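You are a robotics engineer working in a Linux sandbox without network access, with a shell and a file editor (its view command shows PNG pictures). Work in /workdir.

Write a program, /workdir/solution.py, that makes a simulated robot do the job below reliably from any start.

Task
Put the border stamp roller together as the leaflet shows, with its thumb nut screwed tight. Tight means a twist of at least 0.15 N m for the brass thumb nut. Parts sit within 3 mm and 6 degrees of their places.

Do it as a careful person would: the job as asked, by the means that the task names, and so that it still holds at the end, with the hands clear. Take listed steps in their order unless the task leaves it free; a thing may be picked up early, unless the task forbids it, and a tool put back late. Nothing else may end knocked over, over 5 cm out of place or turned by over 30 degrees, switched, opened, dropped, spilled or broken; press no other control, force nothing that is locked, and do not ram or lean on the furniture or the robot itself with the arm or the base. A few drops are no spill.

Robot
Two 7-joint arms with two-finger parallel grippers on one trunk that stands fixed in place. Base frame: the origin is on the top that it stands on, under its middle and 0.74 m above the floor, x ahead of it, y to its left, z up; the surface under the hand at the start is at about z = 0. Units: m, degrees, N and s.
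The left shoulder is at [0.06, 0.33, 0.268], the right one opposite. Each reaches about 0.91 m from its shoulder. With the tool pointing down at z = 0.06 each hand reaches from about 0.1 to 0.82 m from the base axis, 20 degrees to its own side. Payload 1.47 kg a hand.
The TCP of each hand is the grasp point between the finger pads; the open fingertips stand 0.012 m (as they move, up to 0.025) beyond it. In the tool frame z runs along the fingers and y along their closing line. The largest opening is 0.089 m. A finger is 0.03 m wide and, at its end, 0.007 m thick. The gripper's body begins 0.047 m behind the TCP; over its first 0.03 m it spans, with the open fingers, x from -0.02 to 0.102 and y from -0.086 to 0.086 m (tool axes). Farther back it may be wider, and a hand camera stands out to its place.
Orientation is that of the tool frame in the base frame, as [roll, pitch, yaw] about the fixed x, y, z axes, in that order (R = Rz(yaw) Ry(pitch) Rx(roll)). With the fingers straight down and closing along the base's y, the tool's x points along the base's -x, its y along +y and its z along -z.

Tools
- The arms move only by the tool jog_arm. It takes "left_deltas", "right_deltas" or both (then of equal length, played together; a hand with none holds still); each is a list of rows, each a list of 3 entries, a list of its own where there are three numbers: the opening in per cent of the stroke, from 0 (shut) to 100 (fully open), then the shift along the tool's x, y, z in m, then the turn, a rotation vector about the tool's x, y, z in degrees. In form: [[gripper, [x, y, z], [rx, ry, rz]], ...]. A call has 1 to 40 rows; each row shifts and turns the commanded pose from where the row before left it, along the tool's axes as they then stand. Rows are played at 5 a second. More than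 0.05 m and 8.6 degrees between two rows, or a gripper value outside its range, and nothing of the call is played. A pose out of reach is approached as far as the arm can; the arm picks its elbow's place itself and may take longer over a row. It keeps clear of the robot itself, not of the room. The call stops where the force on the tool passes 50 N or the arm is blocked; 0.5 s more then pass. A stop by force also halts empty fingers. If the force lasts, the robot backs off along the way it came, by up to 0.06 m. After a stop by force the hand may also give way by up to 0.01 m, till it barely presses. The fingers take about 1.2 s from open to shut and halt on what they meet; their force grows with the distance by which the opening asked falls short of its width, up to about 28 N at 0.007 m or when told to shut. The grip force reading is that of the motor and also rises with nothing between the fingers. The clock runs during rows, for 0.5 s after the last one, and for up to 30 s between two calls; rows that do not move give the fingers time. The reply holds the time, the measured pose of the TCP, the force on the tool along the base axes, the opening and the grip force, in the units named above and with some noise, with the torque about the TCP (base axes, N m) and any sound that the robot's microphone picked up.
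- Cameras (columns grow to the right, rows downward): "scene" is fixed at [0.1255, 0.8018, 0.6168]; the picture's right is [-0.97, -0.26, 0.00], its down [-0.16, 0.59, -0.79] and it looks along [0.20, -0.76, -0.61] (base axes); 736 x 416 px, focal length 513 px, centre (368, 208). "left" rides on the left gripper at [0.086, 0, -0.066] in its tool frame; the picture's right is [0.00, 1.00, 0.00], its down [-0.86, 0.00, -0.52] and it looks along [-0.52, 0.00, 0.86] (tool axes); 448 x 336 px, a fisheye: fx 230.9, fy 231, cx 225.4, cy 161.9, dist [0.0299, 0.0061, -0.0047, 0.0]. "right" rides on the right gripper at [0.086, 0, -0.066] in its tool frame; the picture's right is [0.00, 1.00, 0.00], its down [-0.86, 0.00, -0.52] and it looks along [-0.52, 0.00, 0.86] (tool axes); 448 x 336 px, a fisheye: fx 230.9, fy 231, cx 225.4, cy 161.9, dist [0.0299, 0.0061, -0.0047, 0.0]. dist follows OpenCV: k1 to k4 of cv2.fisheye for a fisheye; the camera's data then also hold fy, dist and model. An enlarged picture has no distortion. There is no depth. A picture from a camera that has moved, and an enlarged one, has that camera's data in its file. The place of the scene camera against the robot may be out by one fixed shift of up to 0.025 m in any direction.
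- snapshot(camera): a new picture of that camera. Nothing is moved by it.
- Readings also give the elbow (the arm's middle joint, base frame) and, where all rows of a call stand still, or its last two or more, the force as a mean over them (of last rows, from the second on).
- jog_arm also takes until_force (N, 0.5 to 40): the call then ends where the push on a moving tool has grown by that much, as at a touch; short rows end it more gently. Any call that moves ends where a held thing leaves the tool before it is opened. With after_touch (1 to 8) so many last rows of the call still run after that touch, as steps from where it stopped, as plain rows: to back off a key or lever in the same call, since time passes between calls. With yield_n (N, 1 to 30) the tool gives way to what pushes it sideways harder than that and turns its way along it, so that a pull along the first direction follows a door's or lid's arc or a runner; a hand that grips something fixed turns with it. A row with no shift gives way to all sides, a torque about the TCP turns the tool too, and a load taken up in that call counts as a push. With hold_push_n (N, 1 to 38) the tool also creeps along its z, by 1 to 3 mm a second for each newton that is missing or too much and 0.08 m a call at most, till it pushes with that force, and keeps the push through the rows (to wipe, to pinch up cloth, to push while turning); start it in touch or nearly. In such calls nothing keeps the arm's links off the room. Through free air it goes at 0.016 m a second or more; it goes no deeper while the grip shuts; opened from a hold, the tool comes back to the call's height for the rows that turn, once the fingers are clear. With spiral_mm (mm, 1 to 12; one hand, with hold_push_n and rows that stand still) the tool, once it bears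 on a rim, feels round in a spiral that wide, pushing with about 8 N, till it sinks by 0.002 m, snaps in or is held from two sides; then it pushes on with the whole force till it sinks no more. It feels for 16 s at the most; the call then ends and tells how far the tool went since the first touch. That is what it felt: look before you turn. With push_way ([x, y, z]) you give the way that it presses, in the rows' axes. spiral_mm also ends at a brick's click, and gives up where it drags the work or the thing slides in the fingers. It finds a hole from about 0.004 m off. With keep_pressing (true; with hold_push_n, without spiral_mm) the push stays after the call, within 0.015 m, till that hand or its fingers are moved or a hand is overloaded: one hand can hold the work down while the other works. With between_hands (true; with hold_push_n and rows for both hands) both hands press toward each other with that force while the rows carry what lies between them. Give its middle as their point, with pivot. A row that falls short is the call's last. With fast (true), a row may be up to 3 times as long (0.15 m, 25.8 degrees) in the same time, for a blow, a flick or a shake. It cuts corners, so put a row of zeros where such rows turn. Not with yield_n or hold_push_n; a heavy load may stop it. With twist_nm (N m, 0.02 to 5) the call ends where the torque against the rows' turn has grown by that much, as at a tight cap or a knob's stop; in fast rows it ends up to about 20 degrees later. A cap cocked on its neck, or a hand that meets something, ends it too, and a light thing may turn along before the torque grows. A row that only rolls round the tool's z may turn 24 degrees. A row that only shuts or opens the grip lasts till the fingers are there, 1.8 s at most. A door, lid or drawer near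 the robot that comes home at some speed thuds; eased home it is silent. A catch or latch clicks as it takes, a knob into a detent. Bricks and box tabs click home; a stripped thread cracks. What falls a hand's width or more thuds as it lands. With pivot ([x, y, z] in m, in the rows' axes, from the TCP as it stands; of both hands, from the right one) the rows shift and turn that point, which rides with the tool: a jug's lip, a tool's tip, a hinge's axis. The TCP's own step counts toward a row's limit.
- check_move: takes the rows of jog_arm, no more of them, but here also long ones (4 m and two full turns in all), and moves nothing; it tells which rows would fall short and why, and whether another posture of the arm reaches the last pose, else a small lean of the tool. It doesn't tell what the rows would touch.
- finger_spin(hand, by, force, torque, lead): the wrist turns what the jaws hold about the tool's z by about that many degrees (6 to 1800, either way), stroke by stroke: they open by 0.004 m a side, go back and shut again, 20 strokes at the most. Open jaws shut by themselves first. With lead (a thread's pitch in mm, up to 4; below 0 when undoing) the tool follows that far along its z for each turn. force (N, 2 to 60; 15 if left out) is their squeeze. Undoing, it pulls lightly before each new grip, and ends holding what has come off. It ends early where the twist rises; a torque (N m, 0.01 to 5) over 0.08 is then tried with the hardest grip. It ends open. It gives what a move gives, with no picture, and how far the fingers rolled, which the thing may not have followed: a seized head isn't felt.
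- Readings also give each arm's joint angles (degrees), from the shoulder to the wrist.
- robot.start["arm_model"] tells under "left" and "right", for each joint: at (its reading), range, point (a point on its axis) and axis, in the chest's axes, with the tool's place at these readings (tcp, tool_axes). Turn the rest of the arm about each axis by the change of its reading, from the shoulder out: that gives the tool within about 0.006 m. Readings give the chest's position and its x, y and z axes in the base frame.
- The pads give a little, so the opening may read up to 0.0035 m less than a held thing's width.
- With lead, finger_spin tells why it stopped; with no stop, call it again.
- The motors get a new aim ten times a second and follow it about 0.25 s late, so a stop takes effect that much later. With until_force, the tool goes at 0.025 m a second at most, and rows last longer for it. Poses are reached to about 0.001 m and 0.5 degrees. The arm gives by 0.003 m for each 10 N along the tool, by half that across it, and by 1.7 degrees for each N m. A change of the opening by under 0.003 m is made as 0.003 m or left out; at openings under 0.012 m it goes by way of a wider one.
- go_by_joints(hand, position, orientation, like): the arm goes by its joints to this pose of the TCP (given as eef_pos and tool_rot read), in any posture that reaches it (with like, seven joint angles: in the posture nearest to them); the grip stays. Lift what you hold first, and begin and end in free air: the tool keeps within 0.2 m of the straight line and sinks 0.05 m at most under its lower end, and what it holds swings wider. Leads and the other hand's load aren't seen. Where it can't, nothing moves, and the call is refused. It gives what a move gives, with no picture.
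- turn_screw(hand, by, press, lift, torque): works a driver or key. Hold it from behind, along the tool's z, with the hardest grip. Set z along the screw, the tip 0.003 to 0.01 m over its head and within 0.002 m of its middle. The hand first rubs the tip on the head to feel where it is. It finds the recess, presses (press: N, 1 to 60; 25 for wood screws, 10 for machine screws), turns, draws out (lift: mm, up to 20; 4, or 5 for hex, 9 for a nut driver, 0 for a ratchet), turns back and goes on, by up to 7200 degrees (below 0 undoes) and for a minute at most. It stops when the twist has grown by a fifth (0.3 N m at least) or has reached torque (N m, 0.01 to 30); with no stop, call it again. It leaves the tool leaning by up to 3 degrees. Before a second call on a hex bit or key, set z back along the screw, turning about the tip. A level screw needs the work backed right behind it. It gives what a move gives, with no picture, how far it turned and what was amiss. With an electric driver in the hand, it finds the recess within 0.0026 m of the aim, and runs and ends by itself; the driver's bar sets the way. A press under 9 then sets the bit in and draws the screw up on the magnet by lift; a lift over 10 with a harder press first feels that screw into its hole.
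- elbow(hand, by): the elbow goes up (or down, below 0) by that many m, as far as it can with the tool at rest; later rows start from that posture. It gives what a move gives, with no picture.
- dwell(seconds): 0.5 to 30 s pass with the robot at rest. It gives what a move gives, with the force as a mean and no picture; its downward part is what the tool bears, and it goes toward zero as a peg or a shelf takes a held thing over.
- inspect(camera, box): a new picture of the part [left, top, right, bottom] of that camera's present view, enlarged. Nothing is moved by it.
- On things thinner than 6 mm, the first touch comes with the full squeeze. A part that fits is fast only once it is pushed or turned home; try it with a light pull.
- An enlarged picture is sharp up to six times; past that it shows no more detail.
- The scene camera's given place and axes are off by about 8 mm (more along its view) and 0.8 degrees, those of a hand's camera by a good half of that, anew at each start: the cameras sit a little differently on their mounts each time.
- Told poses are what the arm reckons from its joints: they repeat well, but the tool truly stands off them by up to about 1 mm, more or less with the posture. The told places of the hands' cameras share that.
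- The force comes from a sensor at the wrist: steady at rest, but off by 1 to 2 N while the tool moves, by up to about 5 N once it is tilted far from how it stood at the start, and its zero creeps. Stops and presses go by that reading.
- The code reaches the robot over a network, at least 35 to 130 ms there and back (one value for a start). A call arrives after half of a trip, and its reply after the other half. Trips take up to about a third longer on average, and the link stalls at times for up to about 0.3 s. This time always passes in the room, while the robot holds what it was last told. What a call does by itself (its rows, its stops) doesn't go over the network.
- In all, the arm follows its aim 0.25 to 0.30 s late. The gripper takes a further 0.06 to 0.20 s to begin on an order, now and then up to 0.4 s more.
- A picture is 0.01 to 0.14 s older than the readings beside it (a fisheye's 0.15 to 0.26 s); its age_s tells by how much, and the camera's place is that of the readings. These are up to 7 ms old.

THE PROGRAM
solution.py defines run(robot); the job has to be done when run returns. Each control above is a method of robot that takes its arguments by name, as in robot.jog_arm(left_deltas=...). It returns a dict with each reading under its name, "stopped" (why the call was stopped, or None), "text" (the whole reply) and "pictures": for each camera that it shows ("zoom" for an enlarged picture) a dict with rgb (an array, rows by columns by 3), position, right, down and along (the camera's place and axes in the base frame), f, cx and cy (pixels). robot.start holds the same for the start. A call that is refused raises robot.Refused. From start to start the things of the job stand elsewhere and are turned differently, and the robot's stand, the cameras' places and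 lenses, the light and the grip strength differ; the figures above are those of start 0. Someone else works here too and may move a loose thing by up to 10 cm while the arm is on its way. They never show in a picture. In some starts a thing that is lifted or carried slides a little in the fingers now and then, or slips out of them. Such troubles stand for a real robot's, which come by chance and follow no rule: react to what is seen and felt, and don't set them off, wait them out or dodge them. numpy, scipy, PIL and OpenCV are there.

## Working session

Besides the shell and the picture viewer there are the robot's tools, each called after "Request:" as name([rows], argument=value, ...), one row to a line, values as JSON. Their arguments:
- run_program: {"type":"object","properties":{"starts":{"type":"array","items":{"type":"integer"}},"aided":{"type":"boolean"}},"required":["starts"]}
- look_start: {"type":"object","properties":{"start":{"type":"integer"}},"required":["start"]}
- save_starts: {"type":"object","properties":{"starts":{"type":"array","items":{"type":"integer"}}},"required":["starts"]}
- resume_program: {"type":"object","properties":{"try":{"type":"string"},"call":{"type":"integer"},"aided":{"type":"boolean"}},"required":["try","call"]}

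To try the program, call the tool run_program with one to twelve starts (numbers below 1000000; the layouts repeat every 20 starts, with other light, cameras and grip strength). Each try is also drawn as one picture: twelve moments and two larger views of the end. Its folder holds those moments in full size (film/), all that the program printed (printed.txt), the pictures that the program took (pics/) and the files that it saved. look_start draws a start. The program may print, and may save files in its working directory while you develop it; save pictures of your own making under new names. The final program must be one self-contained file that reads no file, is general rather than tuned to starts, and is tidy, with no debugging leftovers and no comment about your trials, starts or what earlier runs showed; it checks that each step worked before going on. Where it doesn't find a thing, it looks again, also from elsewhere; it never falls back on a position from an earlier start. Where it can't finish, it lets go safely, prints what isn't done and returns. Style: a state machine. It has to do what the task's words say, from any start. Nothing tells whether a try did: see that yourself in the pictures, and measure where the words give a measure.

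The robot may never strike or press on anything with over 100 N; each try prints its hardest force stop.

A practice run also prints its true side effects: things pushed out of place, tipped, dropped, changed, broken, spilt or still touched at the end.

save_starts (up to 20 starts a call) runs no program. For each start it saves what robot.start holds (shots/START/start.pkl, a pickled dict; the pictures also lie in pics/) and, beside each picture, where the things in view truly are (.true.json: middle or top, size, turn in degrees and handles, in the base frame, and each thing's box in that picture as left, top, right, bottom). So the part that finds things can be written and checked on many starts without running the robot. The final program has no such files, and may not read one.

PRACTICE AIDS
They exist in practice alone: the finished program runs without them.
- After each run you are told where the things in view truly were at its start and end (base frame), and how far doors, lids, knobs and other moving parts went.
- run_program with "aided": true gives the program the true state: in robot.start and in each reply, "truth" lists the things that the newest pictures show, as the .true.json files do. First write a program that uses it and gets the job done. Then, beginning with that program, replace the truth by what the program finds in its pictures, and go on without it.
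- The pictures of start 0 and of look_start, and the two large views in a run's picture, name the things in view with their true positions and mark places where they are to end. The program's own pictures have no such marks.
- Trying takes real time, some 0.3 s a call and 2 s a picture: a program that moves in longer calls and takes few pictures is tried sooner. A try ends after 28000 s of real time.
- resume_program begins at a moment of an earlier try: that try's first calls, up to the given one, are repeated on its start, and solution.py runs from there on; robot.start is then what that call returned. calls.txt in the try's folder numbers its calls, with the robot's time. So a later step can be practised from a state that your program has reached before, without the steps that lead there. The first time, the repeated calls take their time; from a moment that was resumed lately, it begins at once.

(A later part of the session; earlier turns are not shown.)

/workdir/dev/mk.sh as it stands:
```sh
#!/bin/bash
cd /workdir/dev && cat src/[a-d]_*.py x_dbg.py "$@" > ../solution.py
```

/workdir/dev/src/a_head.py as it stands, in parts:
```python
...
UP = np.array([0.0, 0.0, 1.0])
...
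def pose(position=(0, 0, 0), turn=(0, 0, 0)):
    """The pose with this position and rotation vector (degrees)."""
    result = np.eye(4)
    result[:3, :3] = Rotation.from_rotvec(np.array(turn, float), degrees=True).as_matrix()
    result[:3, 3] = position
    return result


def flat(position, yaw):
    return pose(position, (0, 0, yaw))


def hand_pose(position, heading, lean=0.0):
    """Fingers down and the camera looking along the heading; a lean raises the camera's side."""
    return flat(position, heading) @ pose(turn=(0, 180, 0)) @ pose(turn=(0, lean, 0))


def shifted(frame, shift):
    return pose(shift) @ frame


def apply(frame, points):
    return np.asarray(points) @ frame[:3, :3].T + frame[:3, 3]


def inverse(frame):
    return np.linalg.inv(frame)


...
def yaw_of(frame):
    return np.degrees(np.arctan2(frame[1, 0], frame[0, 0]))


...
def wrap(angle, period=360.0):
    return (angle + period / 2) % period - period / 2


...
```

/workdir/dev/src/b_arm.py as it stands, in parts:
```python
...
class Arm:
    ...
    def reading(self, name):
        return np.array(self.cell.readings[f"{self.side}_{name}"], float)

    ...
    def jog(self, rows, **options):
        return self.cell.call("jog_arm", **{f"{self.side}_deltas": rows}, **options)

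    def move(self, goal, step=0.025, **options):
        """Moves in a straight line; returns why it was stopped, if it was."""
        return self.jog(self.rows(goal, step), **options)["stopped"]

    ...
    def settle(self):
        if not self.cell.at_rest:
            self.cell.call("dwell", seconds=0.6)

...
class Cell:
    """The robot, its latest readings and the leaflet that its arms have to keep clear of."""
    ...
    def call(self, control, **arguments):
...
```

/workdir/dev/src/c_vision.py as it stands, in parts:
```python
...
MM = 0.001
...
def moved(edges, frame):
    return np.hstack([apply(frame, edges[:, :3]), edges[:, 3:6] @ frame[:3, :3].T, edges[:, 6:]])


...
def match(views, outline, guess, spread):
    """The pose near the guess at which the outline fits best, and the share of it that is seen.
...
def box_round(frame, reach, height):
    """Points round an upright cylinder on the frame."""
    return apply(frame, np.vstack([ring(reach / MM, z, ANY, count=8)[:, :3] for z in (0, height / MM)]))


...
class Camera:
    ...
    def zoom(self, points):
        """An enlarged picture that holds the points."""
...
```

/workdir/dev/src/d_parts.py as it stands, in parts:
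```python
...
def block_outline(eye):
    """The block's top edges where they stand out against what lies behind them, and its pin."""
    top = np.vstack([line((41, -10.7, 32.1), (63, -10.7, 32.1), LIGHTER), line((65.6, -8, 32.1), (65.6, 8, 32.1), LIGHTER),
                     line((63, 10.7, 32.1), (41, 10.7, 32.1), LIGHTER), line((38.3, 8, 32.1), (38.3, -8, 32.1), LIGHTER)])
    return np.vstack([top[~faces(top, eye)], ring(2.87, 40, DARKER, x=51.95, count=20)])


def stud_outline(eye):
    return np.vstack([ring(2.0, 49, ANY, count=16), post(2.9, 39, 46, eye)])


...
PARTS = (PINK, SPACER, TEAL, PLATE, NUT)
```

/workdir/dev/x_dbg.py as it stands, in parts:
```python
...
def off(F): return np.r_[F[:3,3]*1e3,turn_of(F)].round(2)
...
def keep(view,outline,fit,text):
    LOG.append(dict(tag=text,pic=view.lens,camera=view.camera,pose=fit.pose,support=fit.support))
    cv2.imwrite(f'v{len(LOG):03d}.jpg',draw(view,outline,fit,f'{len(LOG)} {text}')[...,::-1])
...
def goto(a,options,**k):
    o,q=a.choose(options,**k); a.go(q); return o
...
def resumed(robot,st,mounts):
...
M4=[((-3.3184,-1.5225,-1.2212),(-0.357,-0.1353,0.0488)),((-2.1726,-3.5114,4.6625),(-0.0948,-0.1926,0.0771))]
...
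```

View /workdir/dev/a.png

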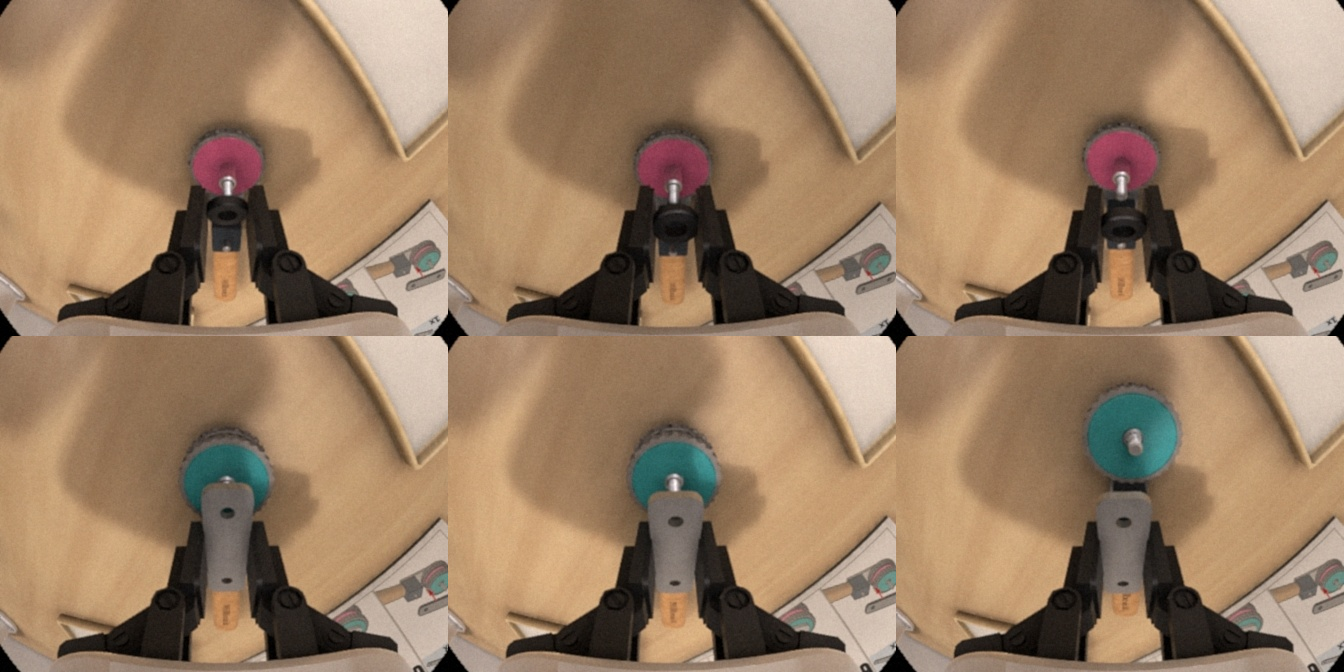

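```bash
cd /workdir/dev && cat > x8.py <<'EOF'
def run(robot):
    c=Cell(robot); L,R=c.left,c.right
    goto(R,[[hand_pose((.35,-.3,.55),h)] for h in (-90,-60,-30)])
    goto(L,[[hand_pose((.25,.13,.15),120)]]); L.settle(); A=L.pose
    def step(d,r=(0,0,0),n=1):
        L.jog([[100,list(np.array(d)*MM),list(r)]]*n); return off(inverse(A)@L.pose)
    for name,d,r,n in (('x',(.15,0,0),(0,0,0),14),('-x',(-.15,0,0),(0,0,0),14),('y',(0,.15,0),(0,0,0),10),('z',(0,0,.15),(0,0,0),10),('rz',(0,0,0),(0,0,.1),10),('Z',(0,0,1.5),(0,0,0),16)):
        print(name)
        for k in range(n): print('  ',k+1,step(d,r),L.reading('joint angles'))
    for k in range(3): L.settle(); c.at_rest=False; print(off(inverse(A)@L.pose))
    for k in range(4):
        G=hand_pose((.25+.0003*k,.13,.15),120); ang=Rotation.from_matrix(G[:3,:3]).as_euler('xyz',degrees=True)
        c.call('go_by_joints',hand='left',position=G[:3,3].tolist(),orientation=ang.tolist()); print('gbj',off(inverse(G)@L.pose))
EOF
./mk.sh x8.py
```

```text
(no output)
```

Request:
run_program(starts=[4], aided=true)

```text
start 4: the program ran to its end; ended at 70 s after 84 calls; force stops 0; side effects: none; picture: runs/011_start4/film.png
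truly, at the start (base frame, m): roller handle middle [0.341, 0.151, 0.025], turned -55.0 degrees; pink stamp wheel middle [0.364, 0.376, 0.012], turned -100.0 degrees; black spacer middle [0.302, -0.117, 0.017], turned -62.0 degrees; teal stamp wheel middle [0.29, 0.435, 0.011], turned -100.0 degrees; steel side plate middle [0.389, -0.11, 0.016], turned -62.0 degrees; brass thumb nut middle [0.335, -0.179, 0.013], turned -62.0 degrees; roller leaflet middle [0.605, 0.097, 0.133], turned -89.0 degrees; roller fittings tray middle [0.35, -0.131, 0.009], turned -62.0 degrees; stamp wheel tray middle [0.326, 0.408, 0.008], turned -100.0 degrees
truly, at the end (base frame, m): roller handle middle [0.341, 0.151, 0.025], turned -55.0 degrees; pink stamp wheel middle [0.364, 0.376, 0.012], turned -100.0 degrees; black spacer middle [0.302, -0.117, 0.017], turned -62.0 degrees; teal stamp wheel middle [0.29, 0.435, 0.011], turned -100.0 degrees; steel side plate middle [0.389, -0.11, 0.016], turned -62.0 degrees; brass thumb nut middle [0.335, -0.179, 0.013], turned -62.0 degrees; roller fittings tray middle [0.35, -0.131, 0.009], turned -62.0 degrees; stamp wheel tray middle [0.326, 0.408, 0.008], turned -100.0 degrees; roller leaflet middle [0.605, 0.097, 0.133], turned -89.0 degrees
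7 -34.2  -5.3 161.1  -3.6  53.  -10.6]
   2 [ 0.34  1.    1.7  -0.   -0.    0.  ] [ 51.7 -34.2  -5.3 161.1  -3.6  53.  -10.6]
   3 [ 0.34  1.    1.7  -0.   -0.    0.  ] [ 51.7 -34.2  -5.3 161.1  -3.6  53.  -10.6]
   4 [ 0.34  1.    1.6  -0.   -0.    0.  ] [ 51.7 -34.2  -5.3 161.1  -3.6  53.  -10.6]
   5 [ 0.34  1.    1.7  -0.   -0.    0.5 ] [ 51.8 -34.2  -5.4 161.1  -3.6  53.  -11.1]
   6 [ 0.34  1.    1.7  -0.   -0.    0.5 ] [ 51.8 -34.2  -5.3 161.1  -3.6  53.  -11.1]
   7 [ 0.34  1.    1.7  -0.   -0.    0.5 ] [ 51.8 -34.2  -5.3 161.1  -3.6  53.  -11.1]
   8 [ 0.34  1.    1.7  -0.   -0.    0.5 ] [ 51.8 -34.2  -5.3 161.1  -3.6  53.  -11.1]
   9 [ 0.34  1.    1.7  -0.   -0.    0.5 ] [ 51.8 -34.2  -5.3 161.1  -3.6  53.  -11.1]
   10 [ 0.34  1.    1.7  -0.   -0.    1.  ] [ 51.9 -34.2  -5.4 161.1  -3.7  53.  -11.5]
Z
   1 [ 0.48  0.96  2.8  -0.   -0.1   1.  ] [ 51.8 -34.1  -5.4 161.2  -3.7  52.8 -11.5]
   2 [ 0.37  1.13  4.6  -0.   -0.1   1.  ] [ 51.8 -33.8  -5.5 161.4  -3.7  52.3 -11.6]
   3 [ 0.2   1.03  6.   -0.   -0.1   1.  ] [ 51.8 -33.7  -5.5 161.6  -3.7  52.1 -11.6]
   4 [ 0.25  0.94  7.3  -0.   -0.1   1.  ] [ 51.8 -33.5  -5.5 161.7  -3.7  51.7 -11.6]
   5 [ 0.33  0.99  9.4  -0.   -0.1   1.  ] [ 51.8 -33.2  -5.5 161.9  -3.7  51.3 -11.6]
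   6 [ 0.24  0.94 10.6  -0.   -0.1   1.  ] [ 51.8 -33.1  -5.5 162.   -3.7  51.  -11.6]
   7 [ 0.2  0.8 11.8 -0.  -0.1  1. ] [ 51.8 -33.   -5.5 162.1  -3.7  50.7 -11.6]
   8 [ 0.68  0.96 13.9  -0.   -0.1   1.  ] [ 51.8 -32.5  -5.5 162.3  -3.7  50.2 -11.6]
   9 [ 0.6   0.68 15.1  -0.   -0.1   1.  ] [ 51.8 -32.4  -5.5 162.4  -3.7  49.9 -11.6]
   10 [ 0.52  0.63 16.1  -0.   -0.1   1.  ] [ 51.8 -32.3  -5.5 162.5  -3.7  49.7 -11.6]
   11 [ 0.28  0.84 18.4  -0.   -0.1   1.  ] [ 51.7 -32.   -5.5 162.7  -3.7  49.2 -11.6]
   12 [ 0.27  0.84 19.2  -0.   -0.    1.  ] [ 51.7 -31.9  -5.6 162.8  -3.7  48.9 -11.6]
   13 [ 0.44  0.93 21.5  -0.   -0.1   1.  ] [ 51.7 -31.6  -5.6 163.   -3.7  48.4 -11.6]
   14 [ 0.27  0.83 22.6  -0.   -0.1   1.  ] [ 51.7 -31.4  -5.6 163.2  -3.7  48.2 -11.7]
   15 [ 0.13  0.86 23.6  -0.   -0.1   1.  ] [ 51.7 -31.3  -5.6 163.3  -3.8  47.9 -11.7]
   16 [ 0.4   0.79 26.   -0.   -0.1   1.  ] [ 51.7 -30.8  -5.6 163.4  -3.7  47.4 -11.7]
[ 0.54  0.75 25.8  -0.   -0.    1.  ]
[ 0.54  0.75 25.8  -0.   -0.    1.  ]
[ 0.54  0.75 25.8  -0.   -0.    1.  ]
gbj [-0.2   0.35 -0.1  -0.1   0.1   0.1 ]
gbj [-0.01 -0.58  0.2  -0.1   0.1   0.1 ]
gbj [-0.16 -0.32  0.1  -0.1   0.1   0.1 ]
gbj [-0.31 -0.06  0.1  -0.1   0.1   0.1 ]
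```

```bash
cd /workdir && cat runs/011_start4/printed.txt
```

```text
x
   1 [ 0.  0.  0. -0. -0.  0.] [ 51.6 -34.4  -5.4 161.   -3.6  53.3 -10.7]
   2 [ 0.  0.  0. -0. -0.  0.] [ 51.6 -34.4  -5.4 161.   -3.6  53.3 -10.7]
   3 [ 1.18  0.56  0.1   0.   -0.1  -0.  ] [ 51.7 -34.1  -5.3 160.8  -3.6  53.2 -10.7]
   4 [ 1.18  0.56  0.1  -0.   -0.    0.  ] [ 51.7 -34.2  -5.3 160.8  -3.6  53.2 -10.7]
   5 [ 1.18  0.56  0.1  -0.   -0.    0.  ] [ 51.7 -34.2  -5.3 160.8  -3.6  53.2 -10.7]
   6 [ 1.18  0.56  0.1  -0.   -0.    0.  ] [ 51.7 -34.2  -5.3 160.8  -3.6  53.2 -10.7]
   7 [ 1.18  0.56  0.1  -0.   -0.    0.  ] [ 51.7 -34.2  -5.3 160.8  -3.6  53.2 -10.7]
   8 [ 1.18  0.56  0.1  -0.   -0.    0.  ] [ 51.7 -34.2  -5.3 160.8  -3.6  53.2 -10.7]
   9 [ 1.18  0.56  0.1  -0.   -0.    0.  ] [ 51.7 -34.2  -5.3 160.8  -3.6  53.2 -10.7]
   10 [ 1.18  0.56  0.1  -0.   -0.    0.  ] [ 51.7 -34.2  -5.3 160.8  -3.6  53.2 -10.7]
   11 [ 1.18  0.56  0.1  -0.   -0.    0.  ] [ 51.7 -34.2  -5.3 160.8  -3.6  53.2 -10.7]
   12 [ 1.18  0.56  0.1  -0.   -0.    0.  ] [ 51.7 -34.2  -5.3 160.8  -3.6  53.2 -10.7]
   13 [ 1.7   0.05  0.6  -0.   -0.    0.  ] [ 51.7 -34.   -5.3 160.7  -3.6  53.1 -10.7]
   14 [ 1.65  0.14  0.6  -0.   -0.    0.  ] [ 51.7 -34.   -5.3 160.8  -3.6  53.1 -10.7]
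-x
   1 [ 1.65  0.14  0.6  -0.   -0.    0.  ] [ 51.7 -34.   -5.3 160.7  -3.6  53.1 -10.7]
   2 [ 1.65  0.14  0.6  -0.   -0.    0.  ] [ 51.7 -34.   -5.3 160.7  -3.6  53.1 -10.7]
   3 [ 1.65  0.14  0.6  -0.   -0.    0.  ] [ 51.7 -34.   -5.3 160.7  -3.6  53.1 -10.7]
   4 [ 1.65  0.14  0.6  -0.   -0.    0.  ] [ 51.7 -34.   -5.3 160.8  -3.6  53.1 -10.7]
   5 [ 1.65  0.14  0.6  -0.   -0.    0.  ] [ 51.7 -34.   -5.3 160.8  -3.6  53.1 -10.7]
   6 [ 1.65  0.14  0.6  -0.   -0.    0.  ] [ 51.7 -34.   -5.3 160.8  -3.6  53.1 -10.7]
   7 [ 1.65  0.14  0.6  -0.   -0.    0.  ] [ 51.7 -34.   -5.3 160.7  -3.6  53.1 -10.7]
   8 [ 1.65  0.14  0.6  -0.   -0.    0.  ] [ 51.7 -34.   -5.3 160.7  -3.6  53.1 -10.7]
   9 [ 0.41 -0.11  0.4  -0.   -0.    0.  ] [ 51.6 -34.2  -5.4 160.9  -3.6  53.2 -10.8]
   10 [ 0.41 -0.11  0.4  -0.   -0.    0.  ] [ 51.6 -34.2  -5.4 160.9  -3.6  53.2 -10.8]
   11 [ 0.41 -0.11  0.4  -0.   -0.    0.  ] [ 51.6 -34.2  -5.4 160.9  -3.6  53.2 -10.8]
   12 [ 0.41 -0.11  0.4  -0.   -0.    0.  ] [ 51.6 -34.2  -5.4 160.9  -3.6  53.2 -10.8]
   13 [ 0.41 -0.11  0.4  -0.   -0.    0.  ] [ 51.6 -34.2  -5.4 160.9  -3.6  53.2 -10.8]
   14 [ 0.41 -0.11  0.4  -0.   -0.    0.  ] [ 51.6 -34.2  -5.4 160.9  -3.6  53.2 -10.8]
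y
   1 [ 0.41 -0.11  0.4  -0.   -0.    0.  ] [ 51.6 -34.2  -5.4 160.9  -3.6  53.2 -10.8]
   2 [ 0.41 -0.11  0.4  -0.   -0.    0.  ] [ 51.6 -34.2  -5.4 160.9  -3.6  53.2 -10.8]
   3 [ 0.41 -0.11  0.4  -0.   -0.    0.  ] [ 51.6 -34.2  -5.4 160.9  -3.6  53.2 -10.8]
   4 [ 0.41 -0.11  0.4  -0.   -0.    0.  ] [ 51.6 -34.2  -5.4 160.9  -3.6  53.2 -10.8]
   5 [ 0.41 -0.11  0.4  -0.   -0.    0.  ] [ 51.6 -34.2  -5.4 160.9  -3.6  53.2 -10.8]
   6 [ 0.26  0.96  0.3  -0.   -0.    0.  ] [ 51.7 -34.3  -5.2 161.   -3.6  53.3 -10.6]
   7 [ 0.31  0.87  0.3  -0.   -0.    0.  ] [ 51.7 -34.3  -5.2 161.   -3.6  53.3 -10.6]
   8 [ 0.31  0.87  0.3  -0.   -0.    0.  ] [ 51.7 -34.3  -5.2 161.   -3.6  53.3 -10.6]
   9 [ 0.31  0.87  0.3  -0.   -0.    0.  ] [ 51.7 -34.3  -5.2 161.   -3.6  53.3 -10.6]
   10 [ 0.31  0.87  0.3  -0.   -0.    0.  ] [ 51.7 -34.3  -5.2 161.   -3.6  53.3 -10.6]
z
   1 [ 0.31  0.87  0.3  -0.   -0.    0.  ] [ 51.7 -34.3  -5.2 161.   -3.6  53.3 -10.6]
   2 [ 0.31  0.87  0.3  -0.   -0.    0.  ] [ 51.7 -34.3  -5.2 161.   -3.6  53.3 -10.6]
   3 [ 0.31  0.87  0.3  -0.   -0.    0.  ] [ 51.7 -34.3  -5.2 161.   -3.6  53.3 -10.6]
   4 [ 0.31  0.87  0.3  -0.   -0.    0.  ] [ 51.7 -34.3  -5.2 161.   -3.6  53.3 -10.6]
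   5 [ 0.31  0.87  0.3  -0.   -0.    0.  ] [ 51.7 -34.3  -5.2 161.   -3.6  53.3 -10.6]
   6 [ 0.31  0.87  0.3  -0.   -0.    0.  ] [ 51.7 -34.3  -5.2 161.   -3.6  53.3 -10.6]
   7 [ 0.29  1.09  1.8   0.   -0.1  -0.  ] [ 51.7 -34.2  -5.3 161.1  -3.6  53.  -10.6]
   8 [ 0.34  1.    1.6  -0.   -0.    0.  ] [ 51.7 -34.2  -5.3 161.1  -3.6  53.  -10.6]
   9 [ 0.34  1.    1.7  -0.   -0.    0.  ] [ 51.7 -34.2  -5.3 161.1  -3.6  53.  -10.6]
   10 [ 0.34  1.    1.6  -0.   -0.    0.  ] [ 51.7 -34.2  -5.3 161.1  -3.6  53.  -10.6]
rz
   1 [ 0.34  1.    1.7  -0.   -0.    0.  ] [ 51.7 -34.2  -5.3 161.1  -3.6  53.  -10.6]
   2 [ 0.34  1.    1.7  -0.   -0.    0.  ] [ 51.7 -34.2  -5.3 161.1  -3.6  53.  -10.6]
   3 [ 0.34  1.    1.7  -0.   -0.    0.  ] [ 51.7 -34.2  -5.3 161.1  -3.6  53.  -10.6]
   4 [ 0.34  1.    1.6  -0.   -0.    0.  ] [ 51.7 -34.2  -5.3 161.1  -3.6  53.  -10.6]
   5 [ 0.34  1.    1.7  -0.   -0.    0.5 ] [ 51.8 -34.2  -5.4 161.1  -3.6  53.  -11.1]
   6 [ 0.34  1.    1.7  -0.   -0.    0.5 ] [ 51.8 -34.2  -5.3 161.1  -3.6  53.  -11.1]
   7 [ 0.34  1.    1.7  -0.   -0.    0.5 ] [ 51.8 -34.2  -5.3 161.1  -3.6  53.  -11.1]
   8 [ 0.34  1.    1.7  -0.   -0.    0.5 ] [ 51.8 -34.2  -5.3 161.1  -3.6  53.  -11.1]
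   9 [ 0.34  1.    1.7  -0.   -0.    0.5 ] [ 51.8 -34.2  -5.3 161.1  -3.6  53.  -11.1]
   10 [ 0.34  1.    1.7  -0.   -0.    1.  ] [ 51.9 -34.2  -5.4 161.1  -3.7  53.  -11.5]
Z
   1 [ 0.48  0.96  2.8  -0.   -0.1   1.  ] [ 51.8 -34.1  -5.4 161.2  -3.7  52.8 -11.5]
   2 [ 0.37  1.13  4.6  -0.   -0.1   1.  ] [ 51.8 -33.8  -5.5 161.4  -3.7  52.3 -11.6]
   3 [ 0.2   1.03  6.   -0.   -0.1   1.  ] [ 51.8 -33.7  -5.5 161.6  -3.7  52.1 -11.6]
   4 [ 0.25  0.94  7.3  -0.   -0.1   1.  ] [ 51.8 -33.5  -5.5 161.7  -3.7  51.7 -11.6]
   5 [ 0.33  0.99  9.4  -0.   -0.1   1.  ] [ 51.8 -33.2  -5.5 161.9  -3.7  51.3 -11.6]
   6 [ 0.24  0.94 10.6  -0.   -0.1   1.  ] [ 51.8 -33.1  -5.5 162.   -3.7  51.  -11.6]
   7 [ 0.2  0.8 11.8 -0.  -0.1  1. ] [ 51.8 -33.   -5.5 162.1  -3.7  50.7 -11.6]
   8 [ 0.68  0.96 13.9  -0.   -0.1   1.  ] [ 51.8 -32.5  -5.5 162.3  -3.7  50.2 -11.6]
   9 [ 0.6   0.68 15.1  -0.   -0.1   1.  ] [ 51.8 -32.4  -5.5 162.4  -3.7  49.9 -11.6]
   10 [ 0.52  0.63 16.1  -0.   -0.1   1.  ] [ 51.8 -32.3  -5.5 162.5  -3.7  49.7 -11.6]
   11 [ 0.28  0.84 18.4  -0.   -0.1   1.  ] [ 51.7 -32.   -5.5 162.7  -3.7  49.2 -11.6]
   12 [ 0.27  0.84 19.2  -0.   -0.    1.  ] [ 51.7 -31.9  -5.6 162.8  -3.7  48.9 -11.6]
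   13 [ 0.44  0.93 21.5  -0.   -0.1   1.  ] [ 51.7 -31.6  -5.6 163.   -3.7  48.4 -11.6]
   14 [ 0.27  0.83 22.6  -0.   -0.1   1.  ] [ 51.7 -31.4  -5.6 163.2  -3.7  48.2 -11.7]
   15 [ 0.13  0.86 23.6  -0.   -0.1   1.  ] [ 51.7 -31.3  -5.6 163.3  -3.8  47.9 -11.7]
   16 [ 0.4   0.79 26.   -0.   -0.1   1.  ] [ 51.7 -30.8  -5.6 163.4  -3.7  47.4 -11.7]
[ 0.54  0.75 25.8  -0.   -0.    1.  ]
[ 0.54  0.75 25.8  -0.   -0.    1.  ]
[ 0.54  0.75 25.8  -0.   -0.    1.  ]
gbj [-0.2   0.35 -0.1  -0.1   0.1   0.1 ]
gbj [-0.01 -0.58  0.2  -0.1   0.1   0.1 ]
gbj [-0.16 -0.32  0.1  -0.1   0.1   0.1 ]
gbj [-0.31 -0.06  0.1  -0.1   0.1   0.1 ]
```

```bash
cd /workdir/dev && cat >> x_dbg.py <<'EOF'
def stack_outline(n):
    if n==0: return handle_outline
    def o(eye):
        top=PARTS[n-1]
        e=moved(top.outline(apply(inverse(top.seat),eye)),top.seat)
        return np.vstack([e,stud_outline(eye)]+([block_outline(eye)] if n<4 else []))
    return o
def look(a,outline,guess,reach,height,spread,tag,centre=np.eye(4),say=True):
    v=a.camera.zoom(box_round(guess@centre,reach,height)); f=match([v],outline,guess,spread); keep(v,outline,f,tag)
    if say: print('  look',tag,off(inverse(guess)@f.pose),round(f.support,2))
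    return f.pose
EOF
cat > x9.py <<'EOF'
def run(robot):
    c,T=resumed(robot,4,M4); L,R=c.left,c.right; L.opening=0
    plate=L.pose[1,3]<.205; n=3 if plate else 1; part=PARTS[n]
    H=flat((.2945,.2168,.0006),-55); held=pose((0,0,.0248),(180,0,0)); rng=np.random.default_rng(1)
    for k in range(14):
        S=H@part.seat; h=yaw_of(H)
        L.move(shifted(L.pose,UP*(.078-L.pose[2,3])),.003); L.move(hand_pose(S[:3,3]*[1,1,0]+[0,0,.082],h)@pose((-.07,0,0)))
        H0=H; H=look(L,stack_outline(n),flat(H[:3,3]*[1,1,0]+[0,0,.0006],yaw_of(H)),.055,.045,(4,4,1,.1,.1,4),'handle',pose((.025,0,0)),False)
        g=look(L,part.outline,L.pose@held,part.length/2+.006,part.height,(3,3,3,5,5,3 if plate else .1),'held',say=False); held=inverse(L.pose)@g
        S=H@part.seat; a=rng.uniform(0,6.28); d=np.array([np.cos(a),np.sin(a),0])*.0007
        G=hand_pose((0,0,0),yaw_of(H)); G[:3,3]=S[:3,3]-G[:3,:3]@held[:3,3]+d
        L.move(shifted(G,UP*(.0515-S[2,3]))); L.settle(); 
        def rel(): 
            E=inverse(S)@L.pose@held; return np.r_[E[:3,3]*1e3,wrap(yaw_of(E),180)].round(2)
        e=rel(); D=shifted(L.pose,UP*(-e[2]*MM-.001)); t0=c.readings['time_s']
        L.move(D,.001,until_force=4); e1=rel(); e2=None
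        if e1[2]>2.5:
            if plate: piv=(inverse(L.pose)@H)[:3,3]; piv[2]=.025; amp=3 if e1[2]>11 else 1.; kw=dict(pivot=list(piv))
            else: amp=8; kw={}
            r=L.jog([[0,[0,0,0],[0,0,s*amp]] for s in (1,-1,-1,1)*5],hold_push_n=3,**kw); e2=rel()
        print(k,'moved',off(inverse(H0)@H)[[0,1,5]],'held',off(held@pose(turn=(180,0,0)))[[0,2,4]],'aim',e,'stop',e1,'twist',e2,'F',L.reading('contact_force'),round(c.readings['time_s']-t0,1))
EOF
./mk.sh x9.py
```

```text
(no output)
```

Request:
resume_program(try="007_start4", call=83, aided=true)

```text
start 4: the program ran to its end; ended at 324 s after 125 calls; force stops 0; side effects: br wheel dots is still touched; br spacer is still touched; picture: runs/012_start4/film.png
truly, at the start (base frame, m): roller handle middle [0.341, 0.151, 0.025], turned -55.0 degrees; pink stamp wheel middle [0.364, 0.376, 0.012], turned -100.0 degrees; black spacer middle [0.302, -0.117, 0.017], turned -62.0 degrees; teal stamp wheel middle [0.29, 0.435, 0.011], turned -100.0 degrees; steel side plate middle [0.389, -0.11, 0.016], turned -62.0 degrees; brass thumb nut middle [0.335, -0.179, 0.013], turned -62.0 degrees; roller leaflet middle [0.605, 0.097, 0.133], turned -89.0 degrees; roller fittings tray middle [0.35, -0.131, 0.009], turned -62.0 degrees; stamp wheel tray middle [0.326, 0.408, 0.008], turned -100.0 degrees
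truly, at the end (base frame, m): roller handle middle [0.343, 0.149, 0.025], turned -56.0 degrees; pink stamp wheel middle [0.297, 0.216, 0.01], turned 126.0 degrees; black spacer middle [0.297, 0.216, 0.019], turned 124.0 degrees; teal stamp wheel middle [0.29, 0.435, 0.011], turned -100.0 degrees; steel side plate middle [0.389, -0.11, 0.016], turned -62.0 degrees; brass thumb nut middle [0.335, -0.179, 0.013], turned -62.0 degrees; stamp wheel tray middle [0.326, 0.408, 0.008], turned -100.0 degrees; roller leaflet middle [0.605, 0.097, 0.133], turned -89.0 degrees; roller fittings tray middle [0.35, -0.131, 0.009], turned -62.0 degrees; iron type holder middle [0.34, 0.64, 0.011], turned -90.0 degrees
0 moved [ 0.24  0.59 -0.32] held [ 0.34 24.82  0.49] aim [ 0.2  -0.18 34.75  0.12] stop [-0.16 -0.54 16.15  0.12] twist [ 0.31 -0.42  0.25  0.02] F [0.7 0.5 3. ] 9.2
1 moved [-0.15 -0.38  0.45] held [ 0.43 24.65  0.03] aim [ 0.77 -0.05 34.53  0.16] stop [ 0.87  0.61 17.23  0.16] twist [0.7  0.95 0.13 0.16] F [-2.2  1.5  6.3] 9.1
2 moved [ 1.    0.44 -0.26] held [ 0.46 24.65  0.25] aim [-0.11  0.79 34.44 -0.08] stop [-0.6   1.13 16.54 -0.08] twist [-0.44  1.06  0.44 -0.48] F [0.5 0.2 0.5] 9.1
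3 moved [-0.04  1.42 -0.53] held [ 0.47 24.64  0.26] aim [ 0.61  0.81 35.58 -0.25] stop [ 0.39  0.84 17.38 -0.25] twist [0.38 1.46 1.28 0.05] F [ 0.3  0.2 -0.2] 9.3
4 moved [ 0.63  1.08 -0.53] held [ 0.52 24.63  0.62] aim [-0.3   0.17 34.65  0.08] stop [-0.55  0.7   0.55  0.08] twist None F [ 0.  -0.2  0.3] 7.8
5 moved [-0.38  0.44 -0.15] held [ 0.54 24.61  0.47] aim [-0.27 -1.44 35.34  0.23] stop [-0.85 -1.05 16.54  0.23] twist [-0.38 -0.71  0.44  0.23] F [0.9 0.2 2.5] 9.4
6 moved [-0.52 -0.64  0.21] held [ 0.53 24.63  0.21] aim [ 1.1  -0.06 35.56 -0.08] stop [ 0.41  0.12 16.96 -0.08] twist [1.2  0.34 0.26 0.02] F [0.2 0.4 2.7] 9.2
7 moved [ 0.72 -0.13  0.03] held [ 0.58 24.57  0.35] aim [-0.3   0.03 35.68 -0.01] stop [-0.27  0.25  0.28 -0.01] twist None F [ 0.4 -0.1  0.2] 8.1
8 moved [-0.25  0.12 -0.05] held [ 0.61 24.58  0.28] aim [ 0.22 -0.54 34.76  0.04] stop [ 0.06 -0.07  0.46  0.04] twist None F [0.4 0.1 0.2] 8.0
9 moved [ 0.11 -0.17  0.14] held [ 0.64 24.57  0.34] aim [ 0.73  1.12 34.27 -0.1 ] stop [ 0.7   1.62 17.47 -0.1 ] twist [ 0.83  1.92 17.47 -0.1 ] F [0.  0.1 3.3] 9.0
10 moved [-0.03  0.07 -0.  ] held [ 0.66 24.57  0.5 ] aim [ 0.52 -0.24 35.02  0.01] stop [ 0.   -0.11 16.53  0.01] twist [ 0.69  0.37  0.22 -0.09] F [ 1.4 -0.5  2.2] 9.2
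11 moved [ 0.98 -0.25  0.37] held [ 0.68 24.55  0.65] aim [-0.42 -0.54 35.05 -0.36] stop [-0.29  0.35  0.25 -0.36] twist None F [-0.2  0.1  0.9] 8.0
12 moved [-0.21 -0.64  0.28] held [ 0.69 24.57  0.56] aim [-0.52  0.15 34.92 -0.14] stop [-0.98  0.35  0.32 -0.14] twist None F [0.  0.2 0.3] 8.0
13 moved [-0.97 -0.06  0.  ] held [ 0.74 24.53  0.55] aim [ 0.91 -0.4  35.58 -0.05] stop [ 0.77 -0.43 16.98 -0.05] twist [ 1.15  0.12  0.38 -0.35] F [ 0.8 -0.2  2.8] 9.2
```

Request:
resume_program(try="007_start4", call=169, aided=true)

```text
start 4: the program ran to its end; ended at 353 s after 121 calls; force stops 0; side effects: br plate is still touched; picture: runs/013_start4/film.png
truly, at the start (base frame, m): roller handle middle [0.341, 0.151, 0.025], turned -55.0 degrees; pink stamp wheel middle [0.364, 0.376, 0.012], turned -100.0 degrees; black spacer middle [0.302, -0.117, 0.017], turned -62.0 degrees; teal stamp wheel middle [0.29, 0.435, 0.011], turned -100.0 degrees; steel side plate middle [0.389, -0.11, 0.016], turned -62.0 degrees; brass thumb nut middle [0.335, -0.179, 0.013], turned -62.0 degrees; roller leaflet middle [0.605, 0.097, 0.133], turned -89.0 degrees; roller fittings tray middle [0.35, -0.131, 0.009], turned -62.0 degrees; stamp wheel tray middle [0.326, 0.408, 0.008], turned -100.0 degrees
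truly, at the end (base frame, m): roller handle middle [0.349, 0.153, 0.025], turned -50.0 degrees; pink stamp wheel middle [0.297, 0.215, 0.01], turned 131.0 degrees; teal stamp wheel middle [0.296, 0.214, 0.027], turned -51.0 degrees; steel side plate middle [0.313, 0.194, 0.035], turned 131.0 degrees; brass thumb nut middle [0.335, -0.179, 0.013], turned -62.0 degrees; stamp wheel tray middle [0.326, 0.408, 0.008], turned -100.0 degrees; roller leaflet middle [0.605, 0.097, 0.133], turned -89.0 degrees; roller fittings tray middle [0.35, -0.131, 0.009], turned -62.0 degrees; iron type holder middle [0.34, 0.64, 0.011], turned -90.0 degrees
0 moved [-0.72 -0.01  0.19] held [-0.53 24.78 -0.17] aim [ 0.56 -0.89 18.22  0.16] stop [ 0.18 -0.38  0.72  0.16] twist None F [ 0.2 -0.3  0.4] 4.5
1 moved [ 0.16 -0.85  0.44] held [-0.52 24.79 -0.17] aim [ 1.41 -0.32 18.31  0.26] stop [ 1.45 -0.6  16.51  0.26] twist [ 1.32 -0.31  5.21  0.26] F [ 1.2  0.2 -0.5] 6.0
2 moved [ 1.49 -0.55  1.65] held [-0.46 24.76 -0.06] aim [ 0.16  0.41 18.14 -0.59] stop [-0.57  0.45  0.84 -0.59] twist None F [ 0.2 -0.6  0.1] 4.6
3 moved [-0.07  0.75 -0.55] held [-0.5  24.85 -0.1 ] aim [ 0.99  0.77 18.19 -0.24] stop [ 0.38  0.65 15.99 -0.24] twist [0.96 1.42 0.59 0.06] F [1. 0. 3.] 6.0
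4 moved [0.84 1.27 0.44] held [-0.44 24.8  -0.11] aim [-0.24 -0.28 18.93  0.01] stop [-0.66 -0.06  0.83  0.01] twist None F [ 0.3 -0.3  0.6] 4.6
5 moved [-0.38  0.06  0.02] held [-0.41 24.76 -0.13] aim [-0.31 -0.05 18.61 -0.02] stop [-0.2   0.11  0.61 -0.02] twist None F [-0.1 -0.1  0.7] 4.6
6 moved [-0.17 -0.   -0.  ] held [-0.42 24.82 -0.24] aim [ 1.17 -0.34 18.02 -0.11] stop [ 1.15 -0.19 16.62 -0.01] twist [ 0.96  0.27  2.42 -0.01] F [1.3 0.5 0. ] 5.9
7 moved [ 1.28 -0.55  1.01] held [-0.3  24.73 -0.15] aim [-0.31 -0.19 18.94  0.3 ] stop [-0.29  0.17  0.94  0.3 ] twist None F [0.1 0.2 0.1] 4.6
8 moved [-0.39 -0.17  0.07] held [-0.3  24.76 -0.19] aim [ 0.   -0.87 18.87  0.11] stop [ 0.17 -0.49  0.67  0.11] twist None F [ 0.  -0.1  0.6] 4.6
9 moved [ 0.01 -0.41  0.21] held [-0.27 24.77 -0.14] aim [ 1.03  1.28 17.82 -0.08] stop [ 0.2   1.69 16.52 -0.08] twist [ 0.64  2.03  0.62 -0.08] F [1.5 0.5 1.3] 5.9
10 moved [0.5  1.32 0.75] held [-0.3  24.8  -0.29] aim [ 1.14  0.01 18.99  0.26] stop [ 0.62  0.17 15.99  0.26] twist [0.88 0.23 0.59 0.16] F [1.2 0.4 2.2] 6.2
11 moved [ 0.58 -0.34  0.84] held [-0.25 24.8  -0.25] aim [ 0.56 -0.7  18.3  -0.18] stop [ 0.59 -0.2   0.5  -0.18] twist None F [0.1 0.  0.3] 4.7
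12 moved [ 0.22 -0.95  0.46] held [-0.25 24.82 -0.22] aim [-0.77 -0.26 18.4  -0.12] stop [-0.61  0.75  0.5  -0.12] twist None F [ 0.3 -0.2  0.5] 4.6
13 moved [-1.09  0.54 -0.08] held [-0.16 24.77 -0.19] aim [ 1.21 -0.99 18.15  0.05] stop [ 1.03 -0.43  0.46  0.05] twist None F [-0.2 -0.3  0.6] 4.5
```

```bash
cd /workdir && head -4 runs/012_start4/printed.txt runs/013_start4/printed.txt
```

```text
==> runs/012_start4/printed.txt <==
0 moved [ 0.24  0.59 -0.32] held [ 0.34 24.82  0.49] aim [ 0.2  -0.18 34.75  0.12] stop [-0.16 -0.54 16.15  0.12] twist [ 0.31 -0.42  0.25  0.02] F [0.7 0.5 3. ] 9.2
1 moved [-0.15 -0.38  0.45] held [ 0.43 24.65  0.03] aim [ 0.77 -0.05 34.53  0.16] stop [ 0.87  0.61 17.23  0.16] twist [0.7  0.95 0.13 0.16] F [-2.2  1.5  6.3] 9.1
2 moved [ 1.    0.44 -0.26] held [ 0.46 24.65  0.25] aim [-0.11  0.79 34.44 -0.08] stop [-0.6   1.13 16.54 -0.08] twist [-0.44  1.06  0.44 -0.48] F [0.5 0.2 0.5] 9.1
3 moved [-0.04  1.42 -0.53] held [ 0.47 24.64  0.26] aim [ 0.61  0.81 35.58 -0.25] stop [ 0.39  0.84 17.38 -0.25] twist [0.38 1.46 1.28 0.05] F [ 0.3  0.2 -0.2] 9.3

==> runs/013_start4/printed.txt <==
0 moved [-0.72 -0.01  0.19] held [-0.53 24.78 -0.17] aim [ 0.56 -0.89 18.22  0.16] stop [ 0.18 -0.38  0.72  0.16] twist None F [ 0.2 -0.3  0.4] 4.5
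1 moved [ 0.16 -0.85  0.44] held [-0.52 24.79 -0.17] aim [ 1.41 -0.32 18.31  0.26] stop [ 1.45 -0.6  16.51  0.26] twist [ 1.32 -0.31  5.21  0.26] F [ 1.2  0.2 -0.5] 6.0
2 moved [ 1.49 -0.55  1.65] held [-0.46 24.76 -0.06] aim [ 0.16  0.41 18.14 -0.59] stop [-0.57  0.45  0.84 -0.59] twist None F [ 0.2 -0.6  0.1] 4.6
3 moved [-0.07  0.75 -0.55] held [-0.5  24.85 -0.1 ] aim [ 0.99  0.77 18.19 -0.24] stop [ 0.38  0.65 15.99 -0.24] twist [0.96 1.42 0.59 0.06] F [1. 0. 3.] 6.0
```

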